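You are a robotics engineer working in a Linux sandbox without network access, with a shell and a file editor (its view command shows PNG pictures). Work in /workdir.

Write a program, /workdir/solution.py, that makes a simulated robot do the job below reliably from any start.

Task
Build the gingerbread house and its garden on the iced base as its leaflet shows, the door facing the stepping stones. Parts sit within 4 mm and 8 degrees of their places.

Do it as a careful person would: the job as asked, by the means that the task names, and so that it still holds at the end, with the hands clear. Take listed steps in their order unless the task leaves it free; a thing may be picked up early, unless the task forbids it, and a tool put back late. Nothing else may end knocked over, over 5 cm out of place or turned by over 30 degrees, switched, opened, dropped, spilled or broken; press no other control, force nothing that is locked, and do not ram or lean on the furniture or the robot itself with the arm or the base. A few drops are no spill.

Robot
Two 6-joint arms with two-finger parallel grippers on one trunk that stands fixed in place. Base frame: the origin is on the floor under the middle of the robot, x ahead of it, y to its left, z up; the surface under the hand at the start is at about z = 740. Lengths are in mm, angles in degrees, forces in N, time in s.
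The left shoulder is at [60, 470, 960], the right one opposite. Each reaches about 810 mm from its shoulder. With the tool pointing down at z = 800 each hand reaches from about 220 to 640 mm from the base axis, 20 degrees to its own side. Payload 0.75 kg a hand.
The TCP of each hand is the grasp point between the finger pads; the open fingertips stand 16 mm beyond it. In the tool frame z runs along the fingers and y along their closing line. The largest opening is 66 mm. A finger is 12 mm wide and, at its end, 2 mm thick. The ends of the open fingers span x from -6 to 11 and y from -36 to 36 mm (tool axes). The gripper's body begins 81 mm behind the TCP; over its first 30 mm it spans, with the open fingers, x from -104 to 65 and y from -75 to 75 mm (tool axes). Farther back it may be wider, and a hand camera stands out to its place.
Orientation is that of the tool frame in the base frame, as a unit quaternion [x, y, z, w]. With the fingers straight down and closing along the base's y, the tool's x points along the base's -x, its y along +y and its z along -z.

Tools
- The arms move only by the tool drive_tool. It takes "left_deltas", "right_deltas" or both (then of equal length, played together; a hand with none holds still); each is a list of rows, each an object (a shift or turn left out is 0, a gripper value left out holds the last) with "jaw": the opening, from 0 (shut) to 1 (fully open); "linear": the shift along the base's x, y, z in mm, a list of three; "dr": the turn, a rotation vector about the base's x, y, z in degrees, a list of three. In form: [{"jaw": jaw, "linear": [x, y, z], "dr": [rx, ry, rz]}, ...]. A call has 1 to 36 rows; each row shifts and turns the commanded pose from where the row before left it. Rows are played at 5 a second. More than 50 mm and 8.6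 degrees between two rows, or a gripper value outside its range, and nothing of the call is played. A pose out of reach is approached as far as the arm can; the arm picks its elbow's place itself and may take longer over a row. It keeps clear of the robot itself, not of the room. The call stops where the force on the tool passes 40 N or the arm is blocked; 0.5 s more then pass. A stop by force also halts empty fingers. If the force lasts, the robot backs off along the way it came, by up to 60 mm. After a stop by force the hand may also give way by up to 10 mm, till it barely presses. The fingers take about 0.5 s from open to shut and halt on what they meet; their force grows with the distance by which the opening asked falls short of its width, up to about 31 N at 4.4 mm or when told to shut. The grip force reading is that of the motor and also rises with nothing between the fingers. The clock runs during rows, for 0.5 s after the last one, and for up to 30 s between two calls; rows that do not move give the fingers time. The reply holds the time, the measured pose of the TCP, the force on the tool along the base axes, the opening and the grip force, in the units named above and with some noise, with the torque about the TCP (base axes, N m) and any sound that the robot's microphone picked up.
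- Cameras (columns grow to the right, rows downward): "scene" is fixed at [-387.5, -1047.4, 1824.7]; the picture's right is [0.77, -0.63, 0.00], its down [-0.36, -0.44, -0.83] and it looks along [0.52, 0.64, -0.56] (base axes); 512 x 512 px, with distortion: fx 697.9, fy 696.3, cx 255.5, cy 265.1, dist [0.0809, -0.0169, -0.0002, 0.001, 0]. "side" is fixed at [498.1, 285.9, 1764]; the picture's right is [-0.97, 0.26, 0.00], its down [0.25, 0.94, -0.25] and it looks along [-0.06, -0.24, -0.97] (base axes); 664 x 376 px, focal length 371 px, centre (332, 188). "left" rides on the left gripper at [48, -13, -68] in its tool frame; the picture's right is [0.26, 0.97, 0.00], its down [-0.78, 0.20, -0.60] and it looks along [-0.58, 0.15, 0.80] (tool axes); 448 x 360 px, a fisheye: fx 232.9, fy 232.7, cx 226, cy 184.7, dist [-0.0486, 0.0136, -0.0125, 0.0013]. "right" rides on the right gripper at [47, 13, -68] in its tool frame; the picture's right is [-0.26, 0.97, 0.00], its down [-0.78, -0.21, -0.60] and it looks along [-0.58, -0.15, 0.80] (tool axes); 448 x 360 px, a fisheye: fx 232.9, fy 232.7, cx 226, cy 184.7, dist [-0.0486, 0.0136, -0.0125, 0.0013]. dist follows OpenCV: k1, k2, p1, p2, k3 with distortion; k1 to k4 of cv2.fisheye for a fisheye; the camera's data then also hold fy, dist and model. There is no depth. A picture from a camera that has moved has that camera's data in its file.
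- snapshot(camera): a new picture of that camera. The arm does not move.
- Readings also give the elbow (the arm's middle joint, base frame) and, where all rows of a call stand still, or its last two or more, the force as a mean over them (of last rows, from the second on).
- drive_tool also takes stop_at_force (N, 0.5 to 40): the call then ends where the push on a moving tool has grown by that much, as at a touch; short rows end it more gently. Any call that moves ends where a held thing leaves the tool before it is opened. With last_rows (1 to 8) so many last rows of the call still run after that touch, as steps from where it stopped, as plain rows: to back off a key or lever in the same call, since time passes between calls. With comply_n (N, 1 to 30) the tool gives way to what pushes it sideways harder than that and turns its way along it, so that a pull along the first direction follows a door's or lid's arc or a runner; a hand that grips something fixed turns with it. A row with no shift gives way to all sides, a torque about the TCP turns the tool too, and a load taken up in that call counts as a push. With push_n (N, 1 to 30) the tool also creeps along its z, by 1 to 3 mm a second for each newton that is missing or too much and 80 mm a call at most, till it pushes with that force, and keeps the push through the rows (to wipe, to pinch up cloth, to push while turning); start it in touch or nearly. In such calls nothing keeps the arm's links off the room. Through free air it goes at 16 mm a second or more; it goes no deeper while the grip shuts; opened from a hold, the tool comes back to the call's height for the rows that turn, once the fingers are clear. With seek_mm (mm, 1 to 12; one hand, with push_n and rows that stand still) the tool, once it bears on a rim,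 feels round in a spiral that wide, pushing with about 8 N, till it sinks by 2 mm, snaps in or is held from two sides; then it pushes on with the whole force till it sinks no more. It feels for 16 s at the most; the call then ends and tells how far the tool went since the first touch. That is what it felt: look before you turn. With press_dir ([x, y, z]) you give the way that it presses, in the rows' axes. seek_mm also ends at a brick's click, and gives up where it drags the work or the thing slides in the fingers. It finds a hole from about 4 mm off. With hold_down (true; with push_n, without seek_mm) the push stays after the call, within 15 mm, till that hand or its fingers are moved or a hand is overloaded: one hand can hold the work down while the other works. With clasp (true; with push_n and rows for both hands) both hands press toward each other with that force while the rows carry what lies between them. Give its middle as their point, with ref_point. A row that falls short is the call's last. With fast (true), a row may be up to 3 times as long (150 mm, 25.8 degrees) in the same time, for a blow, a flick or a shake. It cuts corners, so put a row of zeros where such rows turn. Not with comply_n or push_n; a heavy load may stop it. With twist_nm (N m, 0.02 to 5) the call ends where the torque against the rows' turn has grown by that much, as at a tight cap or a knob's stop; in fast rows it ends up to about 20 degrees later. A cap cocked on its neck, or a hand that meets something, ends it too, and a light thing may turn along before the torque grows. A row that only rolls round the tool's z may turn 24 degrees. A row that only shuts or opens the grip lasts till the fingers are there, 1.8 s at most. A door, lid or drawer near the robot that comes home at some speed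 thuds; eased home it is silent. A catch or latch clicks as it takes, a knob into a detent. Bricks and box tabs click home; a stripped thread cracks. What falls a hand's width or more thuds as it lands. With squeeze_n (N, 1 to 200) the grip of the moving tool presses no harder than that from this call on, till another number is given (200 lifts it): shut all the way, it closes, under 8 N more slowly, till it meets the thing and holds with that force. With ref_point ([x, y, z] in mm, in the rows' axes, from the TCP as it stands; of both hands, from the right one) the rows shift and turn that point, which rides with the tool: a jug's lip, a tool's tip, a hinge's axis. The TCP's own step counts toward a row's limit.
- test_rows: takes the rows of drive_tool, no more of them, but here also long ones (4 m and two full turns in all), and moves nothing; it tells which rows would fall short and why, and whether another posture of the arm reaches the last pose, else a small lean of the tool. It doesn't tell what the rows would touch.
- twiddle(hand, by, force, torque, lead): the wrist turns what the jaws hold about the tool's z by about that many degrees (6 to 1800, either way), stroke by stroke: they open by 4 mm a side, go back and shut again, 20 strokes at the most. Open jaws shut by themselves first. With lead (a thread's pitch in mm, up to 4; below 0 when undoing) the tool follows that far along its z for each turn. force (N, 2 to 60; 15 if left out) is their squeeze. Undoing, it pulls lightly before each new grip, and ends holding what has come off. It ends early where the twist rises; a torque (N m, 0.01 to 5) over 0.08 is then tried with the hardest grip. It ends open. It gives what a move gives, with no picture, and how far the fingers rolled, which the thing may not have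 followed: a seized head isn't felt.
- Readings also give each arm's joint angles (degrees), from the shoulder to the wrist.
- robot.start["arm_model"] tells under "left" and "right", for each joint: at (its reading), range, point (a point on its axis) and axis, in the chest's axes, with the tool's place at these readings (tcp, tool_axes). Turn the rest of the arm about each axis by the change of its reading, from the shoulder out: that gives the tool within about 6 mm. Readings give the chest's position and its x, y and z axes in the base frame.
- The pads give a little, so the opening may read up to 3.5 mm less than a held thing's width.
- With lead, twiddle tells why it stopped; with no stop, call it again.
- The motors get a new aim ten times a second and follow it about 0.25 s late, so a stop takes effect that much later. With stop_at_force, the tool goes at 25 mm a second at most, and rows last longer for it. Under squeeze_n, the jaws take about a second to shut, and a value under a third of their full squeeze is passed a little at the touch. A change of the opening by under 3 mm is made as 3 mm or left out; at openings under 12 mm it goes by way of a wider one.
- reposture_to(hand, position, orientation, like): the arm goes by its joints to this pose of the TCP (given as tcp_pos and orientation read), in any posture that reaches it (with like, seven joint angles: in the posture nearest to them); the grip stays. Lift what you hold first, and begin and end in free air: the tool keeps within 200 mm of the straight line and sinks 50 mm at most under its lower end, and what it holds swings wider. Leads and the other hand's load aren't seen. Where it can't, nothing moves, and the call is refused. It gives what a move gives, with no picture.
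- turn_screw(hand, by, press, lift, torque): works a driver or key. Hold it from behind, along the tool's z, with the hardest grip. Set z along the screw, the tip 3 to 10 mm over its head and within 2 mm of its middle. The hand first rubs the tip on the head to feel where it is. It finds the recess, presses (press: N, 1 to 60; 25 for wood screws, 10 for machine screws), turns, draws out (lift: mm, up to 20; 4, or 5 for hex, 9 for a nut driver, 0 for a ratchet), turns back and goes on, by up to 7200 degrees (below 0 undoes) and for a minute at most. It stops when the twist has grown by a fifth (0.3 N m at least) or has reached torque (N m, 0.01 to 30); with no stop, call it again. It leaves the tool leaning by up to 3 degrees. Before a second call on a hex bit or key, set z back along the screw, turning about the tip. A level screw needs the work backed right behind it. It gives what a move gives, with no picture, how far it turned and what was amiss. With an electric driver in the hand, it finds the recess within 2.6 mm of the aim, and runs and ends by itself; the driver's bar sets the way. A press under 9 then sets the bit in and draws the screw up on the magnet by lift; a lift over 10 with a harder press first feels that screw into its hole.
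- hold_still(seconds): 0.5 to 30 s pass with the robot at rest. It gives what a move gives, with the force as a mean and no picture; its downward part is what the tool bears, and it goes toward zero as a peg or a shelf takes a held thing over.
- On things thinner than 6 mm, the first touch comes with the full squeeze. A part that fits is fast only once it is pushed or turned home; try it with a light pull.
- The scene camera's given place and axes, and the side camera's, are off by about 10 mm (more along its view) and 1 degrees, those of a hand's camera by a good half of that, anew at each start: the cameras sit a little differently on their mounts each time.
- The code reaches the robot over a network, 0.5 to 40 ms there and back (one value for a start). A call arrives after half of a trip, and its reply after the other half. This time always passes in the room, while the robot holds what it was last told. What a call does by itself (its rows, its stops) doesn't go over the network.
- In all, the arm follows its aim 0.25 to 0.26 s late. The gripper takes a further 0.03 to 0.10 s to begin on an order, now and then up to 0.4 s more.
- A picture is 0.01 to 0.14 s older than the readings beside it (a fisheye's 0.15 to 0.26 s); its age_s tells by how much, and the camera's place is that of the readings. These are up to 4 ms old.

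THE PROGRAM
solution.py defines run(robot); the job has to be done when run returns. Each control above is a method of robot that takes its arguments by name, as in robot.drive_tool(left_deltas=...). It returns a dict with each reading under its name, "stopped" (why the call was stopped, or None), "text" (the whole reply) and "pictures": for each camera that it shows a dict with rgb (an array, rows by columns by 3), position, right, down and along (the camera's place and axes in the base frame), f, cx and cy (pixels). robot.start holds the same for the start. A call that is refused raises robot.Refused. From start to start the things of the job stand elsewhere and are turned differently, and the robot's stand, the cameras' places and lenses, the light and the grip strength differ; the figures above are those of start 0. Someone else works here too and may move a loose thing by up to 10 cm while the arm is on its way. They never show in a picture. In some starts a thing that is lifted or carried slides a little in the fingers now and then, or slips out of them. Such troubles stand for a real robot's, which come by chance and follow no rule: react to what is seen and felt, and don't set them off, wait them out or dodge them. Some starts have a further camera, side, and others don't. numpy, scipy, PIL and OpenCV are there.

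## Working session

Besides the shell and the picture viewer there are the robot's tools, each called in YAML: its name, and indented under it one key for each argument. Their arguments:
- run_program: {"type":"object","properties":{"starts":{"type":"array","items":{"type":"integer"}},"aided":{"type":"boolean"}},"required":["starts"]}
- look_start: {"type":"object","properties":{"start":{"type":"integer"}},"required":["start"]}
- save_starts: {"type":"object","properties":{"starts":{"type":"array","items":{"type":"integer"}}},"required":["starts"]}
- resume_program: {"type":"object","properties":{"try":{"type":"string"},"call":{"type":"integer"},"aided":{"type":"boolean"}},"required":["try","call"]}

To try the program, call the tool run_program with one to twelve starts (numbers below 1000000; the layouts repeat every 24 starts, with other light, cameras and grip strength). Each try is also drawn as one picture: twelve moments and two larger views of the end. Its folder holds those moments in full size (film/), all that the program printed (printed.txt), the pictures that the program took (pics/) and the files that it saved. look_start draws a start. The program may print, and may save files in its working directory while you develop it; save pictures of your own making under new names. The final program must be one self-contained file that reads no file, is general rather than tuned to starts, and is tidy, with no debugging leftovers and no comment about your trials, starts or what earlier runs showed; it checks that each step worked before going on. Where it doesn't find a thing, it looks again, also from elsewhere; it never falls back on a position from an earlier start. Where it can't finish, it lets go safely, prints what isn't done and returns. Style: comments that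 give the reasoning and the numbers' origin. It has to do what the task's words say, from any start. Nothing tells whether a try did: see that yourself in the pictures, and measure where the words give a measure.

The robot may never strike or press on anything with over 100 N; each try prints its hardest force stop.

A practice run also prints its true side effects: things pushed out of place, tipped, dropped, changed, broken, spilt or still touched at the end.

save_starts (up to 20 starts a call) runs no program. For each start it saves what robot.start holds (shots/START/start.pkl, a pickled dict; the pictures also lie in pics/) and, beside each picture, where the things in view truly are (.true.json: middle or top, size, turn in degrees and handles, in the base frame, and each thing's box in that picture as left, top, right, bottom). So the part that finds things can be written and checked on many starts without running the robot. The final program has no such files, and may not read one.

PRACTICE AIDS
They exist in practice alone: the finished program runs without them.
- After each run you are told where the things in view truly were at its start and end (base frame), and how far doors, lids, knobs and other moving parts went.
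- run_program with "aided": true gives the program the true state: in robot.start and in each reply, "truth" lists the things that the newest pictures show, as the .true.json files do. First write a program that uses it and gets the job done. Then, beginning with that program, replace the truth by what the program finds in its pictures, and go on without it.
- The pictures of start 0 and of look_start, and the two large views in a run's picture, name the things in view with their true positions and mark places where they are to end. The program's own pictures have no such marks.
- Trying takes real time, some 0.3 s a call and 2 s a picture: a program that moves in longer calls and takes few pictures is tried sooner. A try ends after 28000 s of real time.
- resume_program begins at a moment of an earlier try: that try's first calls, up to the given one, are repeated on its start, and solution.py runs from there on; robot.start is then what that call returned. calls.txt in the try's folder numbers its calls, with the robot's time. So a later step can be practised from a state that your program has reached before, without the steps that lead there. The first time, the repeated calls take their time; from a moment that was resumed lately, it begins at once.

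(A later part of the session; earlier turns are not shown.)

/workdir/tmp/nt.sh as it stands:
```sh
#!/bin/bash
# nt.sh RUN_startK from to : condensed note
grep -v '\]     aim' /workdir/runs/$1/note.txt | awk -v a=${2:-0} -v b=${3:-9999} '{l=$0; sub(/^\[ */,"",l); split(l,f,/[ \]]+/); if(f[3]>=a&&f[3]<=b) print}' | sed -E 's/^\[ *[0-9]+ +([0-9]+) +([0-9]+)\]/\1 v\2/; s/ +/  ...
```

View /workdir/tmp/a.png

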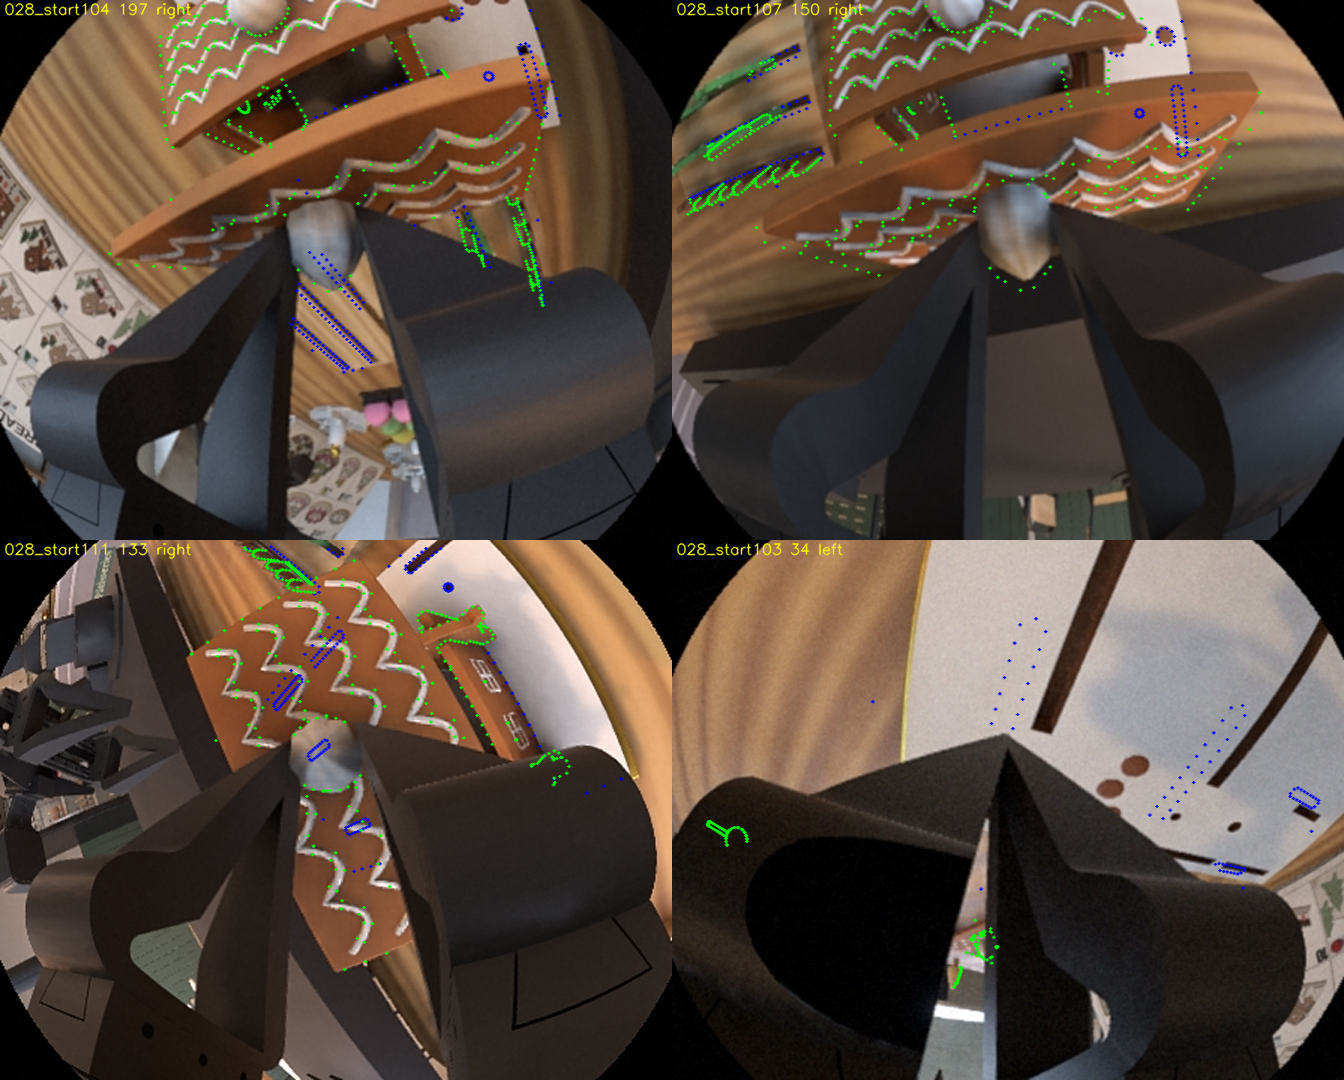

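```bash
cd /workdir; for k in 102 106; do echo == $k; tmp/nt.sh 028_start$k | awk '/SEATED stem/{f=1} f' | grep -v "confirm\|sight_base\|follow\|SEATED [^l]" | cut -c1-150 | head -48; done
```

```text
== 102
1332 v233 inspect lollipop [327 -132 747]m0.86 n69 [-0.2 -0.1 1.2 1 -0.9 -0]
1344 v234 pregrasp m0.71 n71 [0.8 -1.2 -0.8 0.6 -0.1 0.5]
1354 v234 closed 21.4/23 force 4.4 [-0.2 -1.1 -0.4 0.1 -0.1 0.1]
1357 v235 gauge v1 try0 m0.53 n29 [-0.9 0.2 1.9 -0.2 -0.7 0.4] 
1357 v235 pick True lollipop [327 -134 763] left tilt 27 gap 21.4 slack 15
1368 v236 gauge v1 try0 m0.73 n30 [1.3 -0.2 -1.9 0.2 0.1 -0.1] 
1377 v238 gauge v2 try0 m0.56 n101 [0.2 1.2 -0.7 -1.4 1 0.1] 
1377 v238 lower lollipop left tilt 60 slack 36
1384 v240 gauge v2 try0 m0.52 n84 [0.4 0.2 -0 0 0.1 -0.1] AT [1.6 -0.8 11.1 -0.1 -0.2 0.6]
1388 v242 gauge v2 try0 m0.40 n75 [0.3 -0 -0.4 0.2 -1.6 -0.5] AT [1.7 -1 -0.4 -0.2 -0.4 0.5]
1400 v245 verify SEATED lollipop [306 181 775]m0.54 n122 [3.3 -2 1 0.6 3.3 -1.3]
1410 v246 inspect lollipop [588 -356 737]m0.65 n72 [-0 -0 -0.1 7.2 3.7 -5.8]
1419 v247 pregrasp m0.61 n81 [-0.5 0.1 0.5 -0.1 0.1 0.9]
1429 v247 closed 20.8/23 force 4.3 [-0.9 0.5 -0.1 -0.1 -0.1 0.2]
1432 v248 gauge v1 try0 m0.55 n76 [0.2 -0.2 0.8 0.2 1.5 -1.1] 
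1432 v248 pick True lollipop [587 -357 757] right tilt 15 gap 20.8 slack 15
1441 v249 gauge v1 try0 m0.29 n80 [1.8 -0 -0.3 -0.5 2.1 0.3] 
1449 v251 gauge v2 try0 m0.24 n156 [2.1 0.1 -0.7 -1 5.6 0.8] 
1449 v251 lower lollipop right tilt 41 slack 26
1456 v253 gauge v2 try2 m0.27 n130 [-0.5 -1.3 2.2 4.8 -22.7 -1.1] AT [-0.6 -1.3 12.8 -0.2 0.2 0.1]
1461 v255 lower lollipop right tilt 42 slack 25
1469 v257 gauge v2 try0 m0.22 n154 [2.6 0.2 -2.1 -0.1 2.3 -0.1] AT [0.4 -1.5 12.9 -0.4 -0.2 0.1]
1474 v259 lower lollipop right tilt 42 slack 25
1481 v261 gauge v2 try0 m0.24 n155 [2.6 0.1 -2.6 -0.2 2.3 -0.1] AT [-0.4 -0.4 12.6 -0.3 0 0.2]
1486 v263 lower lollipop right tilt 42 slack 26
1493 v265 gauge v2 try0 m0.24 n153 [2.3 -0.1 -1.5 -0.3 4.1 0.3] AT [0.4 -1.7 12.7 -0.3 -0.1 0.1]
1497 v267 lower lollipop right tilt 42 slack 26
1508 v269 gauge v2 try0 m0.24 n152 [1.8 0.3 -3.9 0.1 4.2 -0.1] AT [1.1 -0.7 12.1 -0.3 -0.2 -0.1]
1512 v271 gauge v2 try0 m0.19 n134 [-1.9 0.9 -2.5 0.5 -3.2 -1.1] AT [-5.4 -4.6 6.9 -0.8 0 -0.5]
1517 v273 lower lollipop right tilt 42 slack 25
1524 v275 gauge v2 try0 m0.18 n149 [-1.3 0.8 -2.9 1.2 -5.2 -1.7] AT [-0.9 0.1 9.1 0.1 -0.1 -0.1]
1528 v277 gauge v2 try0 m0.17 n131 [-2.9 -0.7 -1.9 2.4 -7.3 -1.3] AT [-1.7 -3.7 4.7 -0.8 -0.2 -0.2]
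1533 v279 lower lollipop right tilt 42 slack 25
1540 v281 gauge v2 try2 m0.30 n120 [-3.1 1 -5.8 -2.3 14.5 2.9] AT [1.3 -0.5 9.5 0.1 -0 0.1]
1544 v283 gauge v2 try0 m0.16 n119 [-2.6 0.9 -6.5 0.9 -0.3 -1.2] AT [-0.8 -1 -1.5 0 -0 0]
1566 v288 verify UNSEATED lollipop [305 112 747]m0.62 n74 [0 0.3 -0.2 0.8 -1.5 2.4]
1667 v304 verify UNSEATED lollipop [310 178 774]m0.75 n62 [3.4 -2.6 -0.7 -1.4 -1.8 1.6]
1673 v305 review done
1673 v305 take_stock missing []
1685 v307 inspect TROUBLE the lollipop is no longer where it was [('inspect', 2385)]
1767 v322 review done
1847 v336 take_stock missing []
1860 v338 inspect lollipop [311 171 777]m0.42 n97 [0 -0 0 -1.8 2.4 1]
1869 v339 pregrasp m0.69 n57 [0.5 -0.2 -1.2 -2.8 -1.5 0.2]
1879 v339 closed 20.8/23 force 5.4 [-0 0.8 -0.8 -0 0.1 0.1]
1882 v340 gauge v1 try1 m0.28 n62 [-1.7 0.3 4.5 1.9 -3.2 -1] 
1882 v340 pick True lollipop [312 171 800] left tilt 31 gap 20.8 slack 40
1889 v341 gauge v1 try0 m0.45 n62 [-0.5 -0.2 2.3 2 -3.3 -1.8] 
== 106
1338 v224 inspect lollipop [283 162 746]m0.89 n66 [-1.5 1.7 -1.5 0.4 2.6 0.4]
1347 v225 pregrasp m0.74 n90 [-0.6 0.3 0.4 -0.6 -2.8 -0.3]
1364 v225 closed 20.7/23 force 4.6 [-0.8 -1.1 -1 0.1 0 -0.6]
1367 v226 gauge v1 try0 m0.66 n64 [1.2 0.3 2.2 -1.5 1.6 1.9] 
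1367 v226 pick True lollipop [284 161 770] left tilt 46 gap 20.7 slack 28
1376 v227 gauge v1 try0 m0.54 n65 [-0.4 -0.3 1.1 0.7 -0.5 0.1] 
1386 v229 gauge v2 try0 m0.32 n116 [1.3 -0.9 -3 -3.7 2.5 3.4] 
1386 v229 lower lollipop left tilt 60 slack 33
1394 v231 gauge v2 try0 m0.33 n95 [1.7 -2.4 -2.9 -0.2 3.9 5.8] AT [1.3 -1 11 0 -0.3 -0.1]
1398 v233 gauge v2 try0 m0.36 n81 [1.5 -0.7 -3.3 -2.7 3.6 3.6] AT [1.4 -1.1 -0.3 0.1 -0.6 -0.2]
1414 v237 verify SEATED lollipop [277 61 775]m0.58 n107 [2.1 -0.8 1.9 -3.5 -2.3 -0.4]
1422 v238 inspect lollipop [645 -231 747]m0.86 n64 [0.1 -0.6 -0.2 0.8 -1.2 -0.1]
1426 v239 pregrasp m0.96 n67 [-0.2 -0.5 -0.6 -1.8 1.3 0.1]
1436 v239 closed 20.9/23 force 4.5 [-0.3 0.1 0.6 -0.1 0.1 -0]
1439 v240 gauge v1 try0 m0.85 n34 [-1.1 -0.2 1.8 0.2 -0.1 0] 
1439 v240 pick True lollipop [644 -232 765] right tilt 29 gap 20.9 slack 15
1449 v241 gauge v1 try0 m0.89 n35 [0.7 0.2 -1.2 -0.7 -0.9 0.6] 
1459 v241 put_down [525 -373 752]
1464 v242 inspect lollipop [532 -390 747]m0.97 n64 [-3.1 -0.1 -1.3 -0.7 -2.4 -1.2]
1473 v243 pregrasp m0.92 n74 [0 -0 -1.5 -0.4 -0.8 0.1]
1486 v243 closed 20.5/23 force 5.3 [0.3 -0.7 0.2 0 -0.2 0.2]
1489 v244 gauge v1 try0 m0.73 n65 [-0.9 0.3 0 -0.6 0.6 0.1] 
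1489 v244 pick True lollipop [531 -391 767] right tilt 48 gap 20.5 slack 22
1499 v245 gauge v1 try0 m0.27 n70 [-0.6 0.1 -0.7 -5.7 7.1 5.7] 
1510 v247 gauge v2 try0 m0.45 n97 [1 0.2 -1.7 1.3 -5.6 -2.3] 
1510 v247 lower lollipop right tilt 35 slack 17
1519 v249 gauge v2 try0 m0.38 n80 [-0.2 0.6 -1.8 -8.2 -2.6 3.4] AT [1.6 -0.8 13.3 -0.2 -0.5 -0]
1523 v251 lower lollipop right tilt 31 slack 22
1533 v253 gauge v2 try0 m0.33 n86 [-1 0.5 -2.3 -10.6 -0.8 4.6] AT [0.6 -0.3 12.6 -0.1 -0.3 0.1]
1538 v255 lower lollipop right tilt 31 slack 23
1544 v257 gauge v2 try0 m0.33 n84 [-0.9 0.4 -2.7 -10.2 -1.1 4.3] AT [0.4 -1.2 12.2 -0.2 -0.4 0.1]
1547 v257 STOP stopped in row 10 (right hand): the held thing left the tool; the commanded pose is now the measured one
1548 v257 step TROUBLE the right arm did not get there: stopped in row 10 (right hand): the held thing left the tool; the commanded pose is now the me
1629 v269 verify SEATED lollipop [277 60 775]m0.77 n104 [3.9 -1.8 0.4 -0.2 5.5 -0.4]
1635 v270 review done
1635 v270 take_stock missing []
1648 v271 gauge v1 try0 m0.28 n55 [-1.9 1 -1.3 -3.5 3 2.4] 
1658 v273 gauge v2 try1 m0.20 n123 [5 1.8 8.1 -6.3 -17.9 -0.1] 
1658 v273 lower lollipop right tilt 31 slack 23
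1665 v275 gauge v2 try3 m0.43 n40 [-2.8 -0.2 -20.9 1.8 -77.4 2] AT [-6.4 6.6 29.9 -71.2 16.1 -26.6]
1689 v278 gauge v1 try0 m0.70 n17 [-0.8 0.2 6.5 0.6 4.9 -0.7] 
1698 v278 put_down [525 -382 752]
1710 v280 inspect TROUBLE the lollipop is no longer where it was [('inspect', 2385)]
1785 v293 verify SEATED lollipop [276 60 775]m0.70 n117 [3.4 -1.9 1.1 -0.8 6.1 -0.6]
1792 v294 review done
1800 v295 take_stock missing []
1806 v296 inspect lollipop [538 -412 747]m0.88 n63 [0.1 -0.1 0.5 0.7 -0.1 -0.1]
1813 v297 pregrasp m0.82 n72 [-0.1 -0.4 -0.9 0.3 0.5 0.5]
```

```bash
cd /workdir; ls; wc -l src/*.py; ls tmp | head -100; ls -d runs/* 2>/dev/null | tail -20
```

```text
build.py
note.txt
pics
runs
shots
solution.py
src
src_v2
src_v3
src_v4
start0
tmp
   129 src/a_maths.py
    72 src/b_kin.py
   206 src/c_shapes.py
   146 src/d_edges.py
   313 src/e_vision.py
   165 src/f_arm.py
   210 src/g_bench.py
    58 src/h_calibrate.py
   298 src/i_survey.py
    84 src/j_grasps.py
   367 src/k_plan.py
   245 src/l_handle.py
   266 src/m_build.py
  2559 total
CAL.pkl
D.pkl
RC.pkl
S.pkl
a.png
a.txt
all.sh
all0.png
all1.png
an6.py
an6b.py
an6c.py
an6d.py
an8.py
an9.py
b.png
b.txt
ba.py
ba2.py
ba3.py
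c1.py
c2.py
c3.py
cal0.py
cam.py
cap.py
cap2.py
chk.py
chk2.py
d1.py
d10.py
d11.py
d2.py
d3.py
d4.py
d5.py
d6.py
d7.py
d8.py
d9.py
data.py
dbg.py
e1.py
e10.py
e11.py
e12.py
e13.py
e14.py
e15.py
e16.py
e17.py
e2.py
e3.py
e4.py
e5.py
e6.py
e7.py
e8.py
e9.py
e9b.py
ed.py
est.py
ev.py
ex.py
f1.txt
f2.txt
f3.py
f4.py
fake.py
fake2.py
fr.py
g1.py
g2.py
gp.py
h1.py
kfit.py
kfit2.py
kin.py
lib.py
lib_extra.py
log.pkl
lst.py
m1.py
m2.py
m3.py
m4.py
m5.py
m6.py
m7.py
map.py
mv.py
mv2.py
mv3.py
mv4.py
mv5.py
mv6.py
note.txt
nt.sh
o1
o1.txt
runs/025_start7
runs/025_start8
runs/025_start9
runs/026_start3
runs/027_start0
runs/027_start10
runs/027_start3
runs/027_start7
runs/028_start100
runs/028_start101
runs/028_start102
runs/028_start103
runs/028_start104
runs/028_start105
runs/028_start106
runs/028_start107
runs/028_start108
runs/028_start109
runs/028_start110
runs/028_start111
```

```bash
cd /workdir; cat src/l_handle.py src/m_build.py
```

```text
# ---------------------------------------------------------------------------------------------
# Handling
# ---------------------------------------------------------------------------------------------

class Handler(Planner):
    """Single actions. Each checks its outcome and raises Trouble if that is not as meant."""

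    def opening(self, tool, width, things):
        """The widest handy opening that keeps the fingers off the neighbours."""
        gaps = np.minimum(width + np.array([26, 20, 15, 11, 7]), OPEN)
        room = self.clearance(carried(tool, hand_balls(gaps)), things)
        return gaps[np.argmax(room >= min(room[-1] - 0.5, 5))]

    def close_on(self, arm, thing, grasp, width):
        """Go in along the fingers, in steps too short to harm what they may land on, and shut them."""
        tool, gap = thing.pose @ grasp, arm.gap
        for back, pace, within in ((BACK - 6, 10, 2.5), (25, 8, 4), (14, 8, 1.8), (0, 5, 1.4)):
            goal = tool @ shift(z=-back)
            arm.glide(goal, pace)
            arm.settle(goal, within)
            if (inverse(goal) @ arm.pose)[2, 3] < -4.5:
                break
        else:
            arm.grip(0, SQUEEZE[thing.kind])
        if arm.gap > gap - 2 or not arm.holds(width):
            arm.grip(gap)
            arm.glide(tool @ shift(z=-BACK))
            thing.lost = not self.other(arm).load
            raise Trouble(f'the {thing.kind} was missed')
        arm.load, arm.hold, arm.grasp, arm.width = thing, inverse(grasp), grasp, width
        thing.seat = None

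    def let_go(self, arm, gap=None):
        """Take the tension out of the arm, open, and back off along the fingers."""
        gap = gap or self.opening(arm.pose, arm.width, self.standing())
        arm.follow(arm.q[None], free=False)
        arm.load = None
        arm.grip(gap)
        arm.glide(arm.pose @ shift(z=-BACK - 8), 7)

    def pick(self, thing, arm, grasp, width, trust):
        """Take a part up, unless a last look speaks against its pose and that is not trusted."""
        tool = thing.pose @ grasp
        self.travel(arm, tool @ shift(z=-BACK), self.opening(tool, width, self.standing(thing)))
        leaning = upright(thing.kind, thing.pose)
        fit = self.refit(thing.kind, thing.pose, [self.snap(arm)], [thing], [1 if leaning else 0.5])
        if fit.match > 0.4 and misfit(thing, fit.pose)[0] < (14 if leaning else 5):
            thing.pose = fit.pose
        elif fit.count > 15 and not trust:
            return False
        self.close_on(arm, thing, grasp, width)
        arm.glide(raised(arm.pose, 24), 6)
        self.gauge(arm, [self.snap(arm)])
        return True

    def gauge(self, arm, views):
        """Measure how the load sits in the hand. It can slide and turn between the pads."""
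        kind, pads, fits = arm.load.kind, shift(TIP_X, 0, 8), []
        slip = difference(pads, arm.hold @ arm.grasp @ pads)
        spread = np.array([2, 1, 2, 3, 4, 3])
        if kind in ('candy stick', 'stem') or kind in PLATES and arm.width < 8:
            # Its faces lie flush with the pads, whatever earlier pictures have made of it.
            slip, spread = slip * [1, 0, 1, 0, 1, 0], np.array([2, 0.8, 2, 0.9, 3, 0.9])
        guess = arm.pose @ pads @ nudge(slip) @ inverse(arm.grasp @ pads)
        for loose in (1, 2, 4, 8):
            fits.append(Fit(kind, guess, views, spread * [loose, 1, loose, 1, loose, 1],
                            self.standing(), arm.pose @ pads))
            if fits[-1].match > (0.65 if loose < 4 else 0.4):
                break
        fit = max(fits, key=lambda fit: fit.match - 0.04 * fits.index(fit))
        if fit.match > 0.4:
            arm.hold, arm.load.pose = inverse(arm.pose) @ fit.pose, fit.pose
        return fit.match > 0.4

    def hand_over(self, giver, seat_costs):
        taker, thing = self.other(giver), giver.load
        grasp, width = self.plan_pass(giver, seat_costs)
        self.travel(giver, self.plan_meeting(giver, grasp, width))
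        views, bound = [self.snap(giver)], taker.solve(thing.pose @ grasp)

        def wish(ways, q):
            return across(giver.pose, 0)(ways, q) + np.abs(q - bound).max(1) / 45

        with contextlib.suppress(Trouble):
            views.append(self.look(thing.centre, [taker], (170, 220, 280, 350), wish, [thing], False))
        self.gauge(giver, views)
        grasp, width = self.plan_pass(giver, seat_costs, taker_only=True)
        self.travel(taker, thing.pose @ grasp @ shift(z=-BACK - 15), width + 16, shoo=False)
        self.close_on(taker, thing, grasp, width)
        self.let_go(giver, giver.width + 16)
        taker.check_load()

    def put_down(self, arm, pose):
        """Lay the load on the table, or let it fall the last bit if the fingers get there first."""
        def tool(height):
            tool = pose @ inverse(arm.hold)
            lowest = np.min(carried(tool, hand_balls(arm.gap)) @ [0, 0, 1, -1])
            return raised(tool, height + max(TABLE - lowest, 0))

        thing = arm.load
        self.travel(arm, tool(25))
        self.gauge(arm, [self.snap(arm)])
        arm.glide(tool(5), 6)
        arm.glide(tool(-1.5), 3, free=False)
        self.let_go(arm)
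        thing.pose = pose

    def sight_base(self, views):
        """Follow the base if it has moved; then take each view's own error out by it."""
        loads = [arm.load for arm in self.arms if arm.load]
        fit = self.fit('base', self.base.pose, views, [self.base])
        if fit.match < 0.4 and fit.count > 30:
            raise Trouble('the base is no longer where it was')
        if fit.count > 30:
            self.place_base(flat(*fit.pose[:2, 3], yaw_of(fit.pose), self.base.pose[2, 3]))
        for view in views:
            fit = Fit('base', self.base.pose, [view], [0.7, 0.7, 0.7, 0.15, 0.15, 0.15],
                      self.standing(self.base) + loads)
            view.pose = self.base.pose @ inverse(fit.pose) @ view.pose

    def watch(self, arm, watchers):
        """Bring the base's pose and the load's up to date; returns whether the load was made out."""
        views = [self.snap(each) for each in watchers]
        self.sight_base(views)
        return self.gauge(arm, views)

    def lower(self, arm, seat, watchers, stray):
        """One try at bringing the load down into its seat. Where it catches, it bears only with
        what 4 mm of the soft arm give, some 3 N, and the pictures show that it has stayed behind.
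        """
        load, pose = arm.load, self.base.pose @ seat
        stages = inverse(self.base.pose), self.plan_entry(arm, moved(pose, stray))
        stages = [stages[0] @ np.array(poses) for poses in stages[1]]
        feet = load.middle + np.outer([1, -1], FOOT.get(load.kind, 0) * X)
        feet -= load.size[2] * Z * bool(GATES[load.kind])

        def tool(place, height=0):
            return raised(self.base.pose @ place, height) @ inverse(arm.hold)

        # A move down through free air tells the friction for the last bit, which goes the same way.
        arm.glide(tool(stages[0][0], 16), 5)
        arm.glide(tool(stages[0][0], 7), 4)
        arm.settle(tool(stages[0][0], 7), 1.3)
        for places in stages:
            for place in places:
                arm.glide(tool(place), 5 if ENTRY[load.kind] > 20 else 3, free=False)
            if not self.watch(arm, watchers) and load.kind in PLATES:
                return False
            heights, aims = (apply(each, feet)[:, 2] for each in (load.pose, self.base.pose @ place))
            behind = (heights - aims)[aims < aims.min() + 1].max()
            if behind > (4.5 if places is stages[-1] else 2.4):
                return False
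        aside = norm((load.centre - apply(self.base.pose @ seat, load.middle))[:2])
        return aside < 3 and misfit(load, self.base.pose @ seat)[1] < (10 if load.kind == 'cap' else 6)

    def seat(self, arm, seat):
        """Build the load in at its seat on the base, and return pictures of it.

        If the load turns out to sit wrong in the hand for that, it is kept and there are none.
        """
        thing, helper, entry = arm.load, self.other(arm), ENTRY[arm.load.kind]

        def suits(most=180.0):
            nonlocal seat
            cost, pose = self.plan_seating(arm, self.base.pose @ seat)
            seat = inverse(self.base.pose) @ pose
            return np.isfinite(cost) and norm(difference(thing.pose, pose)[3:]) <= most

        def tool(height):
            return raised(self.base.pose @ seat @ inverse(arm.hold), height)

        # First from above all that is built, in case the base was moved meanwhile.
        suits()
        top = max(each.centre[2] + 50 for each in [self.base, *self.riders(self.base)])
        self.travel(arm, arm.lifted(tool(0), max(top - (self.base.pose @ seat)[2, 3], entry + 25)))
        self.watch(arm, [arm])
        if not suits():
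            return []
        self.travel(arm, tool(entry + 14))
        tilted = self.base.pose @ seat @ turn(1, entry_tilt(thing.kind) * np.array([-1, 0, 1]))
        arm.claim = arm.solve(np.array([*tilted @ inverse(arm.hold), tool(0) @ shift(z=-BACK)]))
        target = apply(self.base.pose @ seat, PART_BALLS[thing.kind][:, :3]) + entry * Z
        wish = from_side(tool(0)[:3] @ arm.hold[:, 2], 0.1) if thing.kind == 'roof' else across(tool(0))
        watchers = [arm]
        try:
            with contextlib.suppress(Trouble):
                watchers.append(self.post(target, [helper], wish=wish, but=[thing], shoo=False))
            self.watch(arm, watchers)
            for catches in range(12):
                if not suits(25):
                    return []
                # The pictures may mislead by some tenths of a millimetre: the aim spirals outward.
                stray = 0.35 * np.sqrt(catches) * turn(2, 137.5 * catches)[:3, 0]
                if self.lower(arm, seat, watchers, stray):
                    self.let_go(arm)
                    thing.seat, thing.pose = seat, self.base.pose @ seat
                    return [self.snap(each) for each in watchers]
                arm.glide(raised(arm.pose, entry + 12 - (arm.pose - tool(0))[2, 3]), 5, free=False)
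                arm.anchor()
                self.check_bearers(thing.kind, seat, watchers)
            raise Trouble(f'the {thing.kind} does not go in')
        finally:
            arm.claim = None

    def bearers(self, kind, seat):
        """The built-in parts on which a part at this seat rests."""
        return [thing for thing in self.built()
                if kind in BEARS.get(thing.kind, ()) and norm((thing.seat - seat)[:2, 3]) < 62]

    def check_bearers(self, kind, seat, watchers):
        """A catch may have knocked over what the load is to rest on."""
        views = [self.snap(each) for each in watchers]
        for thing in self.bearers(kind, seat):
            fit = self.refit(thing.kind, thing.pose, views, [thing], [1])
            if fit.count > 25 and (fit.match < 0.3 or misfit(thing, fit.pose)[1] > 9):
                raise Trouble(f'the {thing.kind} has been knocked')

    def drag(self, holder, step):
        """Wedge the shut fingertips into a free slot and draw the holder along with them."""
        arm, tool = self.plan_drag(holder, step)
        self.travel(arm, tool @ shift(z=-BACK), 0)
        fit = self.fit(holder.kind, holder.pose, [self.snap(arm)], [holder], 0.5)
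        if fit.match < 0.3:
            raise Trouble(f'the {holder.kind} is no longer where it was')
        tool = fit.pose @ inverse(holder.pose) @ tool
        arm.glide(raised(tool, 9))
        arm.settle(raised(tool, 9), 1.2)
        arm.glide(raised(tool, -9), 4, free=False)   # the tips wedge some 5 mm deep, under about 5 N
        start, lead = arm.pose, np.zeros(3)
        if start[2, 3] < tool[2, 3] - 1:
            for share in [*np.linspace(0, 1, int(norm(step) / 20) + 2)[1:], 1, 1]:
                goal = moved(tool, share * step)
                arm.play([arm.order_for(arm.solve(raised(moved(goal, lead), -12)))], lag=90)
                # The soft arm trails by some 25 mm; the order leads it by as much.
                lead = np.clip(lead + 0.5 * (goal - arm.pose)[:3, 3] * [1, 1, 0], -40, 40)
        self.shift_holder(holder, moved(holder.pose, (arm.pose - start)[:3, 3] * [1, 1, 0]))
        arm.anchor()
        arm.glide(raised(arm.pose, 30), 6)

    def shift_holder(self, holder, pose):
        for thing in self.riders(holder):
            thing.pose = pose @ inverse(holder.pose) @ thing.pose
        holder.pose = pose


# ---------------------------------------------------------------------------------------------
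# The job
# ---------------------------------------------------------------------------------------------

def at_rest(kind, seat):
    return raised(seat, -FALL.get(kind, 0))


def sits(thing, seat):
    """Whether a part is as near its place as the task asks, 4 mm and 8 degrees.

    What is to take another part must stand more upright than that. A lollipop's ball swings out
    as far as the hole lets it lean.
    """
    off, angle = misfit(thing, at_rest(thing.kind, seat))
    return (off < (4.5 if thing.kind == 'lollipop' else 3.5)
            and angle < (4 if thing.kind in ('wall', 'footed tree') else 8))


class Builder(Handler):
    def __init__(self, robot):
        super().__init__(robot)
        self.rack_place = None   # where the rack stood at first
        self.arranged = False    # base and rack stand within reach
        self.doubtful = False    # something may have moved unseen
        # Odd pictures can also leave a fit or a plan with nothing to work on.
        self.mishaps = (Trouble, robot.Refused, ValueError, LookupError, cv2.error)

    def go_home(self):
        for arm in sorted(self.arms, key=lambda arm: -abs(arm.pose[1, 3])):
            with contextlib.suppress(Trouble):
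                self.send_home(arm)

    def prepare(self):
        self.go_home()
        self.calibrate(4)
        self.survey()
        self.rack_place, self.doubtful = Thing('rack', self.rack.pose), bool(self.missing)

    def write_off(self):
        self.missing += [thing.kind for thing in self.things if thing.lost]
        self.things = [thing for thing in self.things if not thing.lost]

    def take_stock(self):
        """After a mishap: look the table over, follow the holders, and find what is lost."""
        self.write_off()
        self.go_home()
        self.floor = TABLE + 125
        try:
            views = self.overview()
            for holder in [thing for thing in self.things if thing.kind in HOLDERS]:
                self.follow(holder, views)
        finally:
            self.floor = TABLE
        self.review()
        self.write_off()
        self.find_missing(views)
        for kind, seat in self.todo():   # a part may have slipped right into its place
            if not any(kind in BEARS.get(other, ()) for other, _ in self.todo()):
                for thing, like in itertools.product(self.loose(kind), seat @ SYMMETRY[kind]):
                    if sits(thing, self.base.pose @ like):
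                        thing.seat = like
        self.doubtful = False

    def follow(self, holder, views):
        """If a holder has been moved, find it; what it carries has gone along."""
        fit, group = self.fit(holder.kind, holder.pose, views, [holder]), [holder, *self.riders(holder)]

        def backing(fit):
            carry = fit.pose[None] @ inverse(holder.pose)
            return sum(agreements(thing.kind, carry @ thing.pose, views, 2)[0] for thing in group)

        if fit.match < 0.5:
            guesses = sweep(holder.kind, flat(0, 0, 0), views,
                            [thing for thing in self.things if thing not in group],
                            allowed=lambda ground: norm(ground - holder.centre) < 130)
            guesses = [guess @ turn(2, 180 * (guess[:3, 0] @ holder.pose[:3, 0] < 0)) @ shift(x)
                       for guess in guesses for x in ((-41, 0, 41) if holder is self.rack else (0,))]
            fits = [self.fit(holder.kind, guess, views, group) for guess in guesses]
            fit = max([fit] + [each for each in fits if each.match > 0.5], key=backing)
        if norm(fit.thing.centre - holder.centre) > 4 and fit.match > 0.3:
            self.shift_holder(holder, flat(*fit.pose[:2, 3], yaw_of(fit.pose), holder.pose[2, 3]))
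            self.arranged = False

    def inspect(self, thing):
        """A close look at a part, to bring its pose up to date."""
        fit = self.examine(thing, 0.55)
        if fit.match < (0.4 if upright(thing.kind, thing.pose) else 0.47):
            thing.lost = True
            raise Trouble(f'the {thing.kind} is no longer where it was')
        thing.pose = fit.pose

    def take(self, things, seat_costs=None):
        """Pick up the handiest of these parts; returns the arm that holds it."""
        seat_costs = seat_costs or dict.fromkeys(self.arms, LAYING[things[0].kind])
        plan, doubted = self.plan_pick(things, seat_costs), None
        for _ in range(3):
            if plan:
                self.inspect(plan[0])
                plan = self.plan_pick(plan[:1], seat_costs)
            if not plan:
                break
            if self.pick(*plan, trust=doubted is not None and misfit(plan[0], doubted)[0] < 3):
                return plan[1]
            doubted = plan[0].pose
        self.arranged = False
        raise Trouble(f'no {things[0].kind} can be reached')

    def arrange(self):
        """The arms are too short for the kit as it is laid out: draw rack and base nearer."""
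        self.arranged = self.setbacks > 2   # if this keeps failing, make do as things stand
        for holder, costs in ((self.rack, self.rack_costs), (self.base, self.base_costs)):
            for _ in range(8):
                step = self.plan_site(holder, costs(), [self.rack_place] * (holder is self.base))
                if not norm(step):
                    break
                self.haul(holder, step)
        self.arranged = True

    def haul(self, holder, step):
        """Shift a holder by a step; but if a loose part lies in its way, only move that aside."""
        others = [thing for thing in self.standing(*self.riders(holder)) if thing.kind in RESTS]
        hits = self.in_the_way(holder, step, [thing for thing in others if thing.seat is None])
        if hits:
            lane = [Thing(holder.kind, moved(holder.pose, share * step)) for share in (0.5, 1, 1.15)]
            arm = self.take(hits[:1])
            self.put_down(arm, self.plan_put_down(arm, None, lane))
        else:
            self.drag(holder, step)
            self.find_holder(holder)

    def find_holder(self, holder):
        if holder is self.base:
            self.calibration.base_moved()
            self.calibrate(3)
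        else:
            views = [self.look(apply(holder.pose, [x, 0, 30]), distances=(220, 260, 300))
                     for x in (-60, 60)]
            self.shift_holder(holder, self.fit(holder.kind, holder.pose, views, [holder], 2).pose)

    def verify(self, thing, views):
        """See that a built-in part is at its seat, or else count it as loose again."""
        pose = self.base.pose @ thing.seat
        spots, fits = apply(pose, PART_BALLS[thing.kind][:, :3]), []
        for side in (None, pose[:3, 1], -pose[:3, 1], pose[:3, 0]):
            if side is not None:
                with contextlib.suppress(Trouble):
                    views = views[-1:] + [self.look(spots, wish=from_side(side + Z), but=[thing])]
                    self.sight_base(views[-1:])
            pose = self.base.pose @ thing.seat
            for loose in (0.7, 2.5):
                fits.append(self.fit(thing.kind, at_rest(thing.kind, pose), views, [thing], loose))
                if fits[-1].match > 0.45 and sits(fits[-1].thing, pose):
                    return
        fits.append(self.refit(thing.kind, at_rest(thing.kind, pose), views, [thing]))
        fit = max(fits, key=lambda fit: fit.match)
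        # But for a roof, what bears another part is held in place by it, and mostly hidden.
        borne = [other for other in self.built() if thing in self.bearers(other.kind, other.seat)]
        if fit.count > 25 and (thing.kind == 'roof' or not borne):
            thing.pose, thing.lost = fit.pose, fit.match < 0.45
            for each in [thing, *borne]:
                each.seat = None
            print(f'The {thing.kind} is not at its place.')
            self.doubtful = True

    def review(self):
        """Verify all that is built, the latest first, in pictures from all round."""
        views = []
        for bearing in (45, 135, 225, 315) if self.built() else ():
            with contextlib.suppress(Trouble):
                way = self.base.pose[:3, :3] @ turn(2, bearing)[:3, 0]
                views.append(self.look(self.base.centre + 45 * way + 35 * Z,
                                       distances=(220, 260, 320), wish=from_side(way + Z)))
        self.sight_base(views)
        for thing in self.built()[::-1]:
            if thing.seat is not None:
                self.verify(thing, views)

    def build_in(self, kind, seat):
        """One step toward getting a part to this seat."""
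        arm = next((arm for arm in self.arms if arm.load), None)
        strays = sorted((thing for thing in self.riders(self.base) if thing.seat is None),
                        key=lambda thing: -thing.centre[2])
        if arm and arm.load.kind != kind:
            self.put_down(arm, self.plan_put_down(arm))
            return
        seat_costs = self.seat_costs(kind, seat)
        if arm and np.isfinite(self.plan_seating(arm, self.base.pose @ seat)[0]):
            thing, views = arm.load, self.seat(arm, seat)
            if views:
                self.sight_base(views)
                self.verify(thing, views)
        elif arm and (kind in PLATES or kind == 'cap' and arm.hold[2, 2] > 0):   # upside down
            self.hand_over(arm, seat_costs)
        elif arm:
            self.put_down(arm, self.plan_put_down(arm, seat_costs))
        elif strays and strays[0].kind != kind:
            self.take(strays[:1])
        elif self.loose(kind):
            self.take(strays[:1] or self.loose(kind), seat_costs)
        else:
            raise Trouble(f'no {kind} can be found')

    def put_rack_back(self):
        for _ in range(3):
            step = (self.rack_place.centre - self.rack.centre) * [1, 1, 0]
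            if norm(step) > 20:
                self.haul(self.rack, step)

    def step(self):
        """Do the next thing that needs doing; returns whether all is done."""
        if not self.rack_place:
            self.prepare()
        elif self.doubtful:
            self.take_stock()
        elif not self.todo():
            if self.setbacks < 4:
                self.put_rack_back()
            self.review()
            return not self.todo()
        elif not self.arranged and not any(arm.load for arm in self.arms):
            self.arrange()
        else:
            self.build_in(*self.todo()[0])
        return False

    def work(self):
        """Go on till all is done, or till many steps in a row have built nothing in."""
        idle, least = 0, len(PARTS)
        while idle < 30:
            try:
                if self.step():
                    return
            except self.mishaps as trouble:
                print(f'Looking again: {trouble}.')
                self.doubtful, self.setbacks = True, self.setbacks + 1
            idle += 1
            if len(self.todo()) < least:
                idle, least, self.setbacks = 0, len(self.todo()), 0

    def wind_up(self):
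        """Lay down what is still held, take the hands away, and say what is not done."""
        for arm, _ in itertools.product(self.arms, range(3)):
            with contextlib.suppress(*self.mishaps):
                if arm.load:
                    self.put_down(arm, self.plan_put_down(arm))
            self.setbacks += 1
        with contextlib.suppress(*self.mishaps):
            if self.rack_place:
                self.put_rack_back()
        with contextlib.suppress(*self.mishaps):
            self.go_home()
        if self.todo():
            print('Not built in: ' + ', '.join(kind for kind, _ in self.todo()) + '.')
        else:
            print('The house and its garden are built.')
        if self.rack_place and norm(self.rack_place.centre - self.rack.centre) > 50:
            print('The rack is not back at its place.')


def run(robot):
    builder = Builder(robot)
    builder.work()
    builder.wind_up()
```

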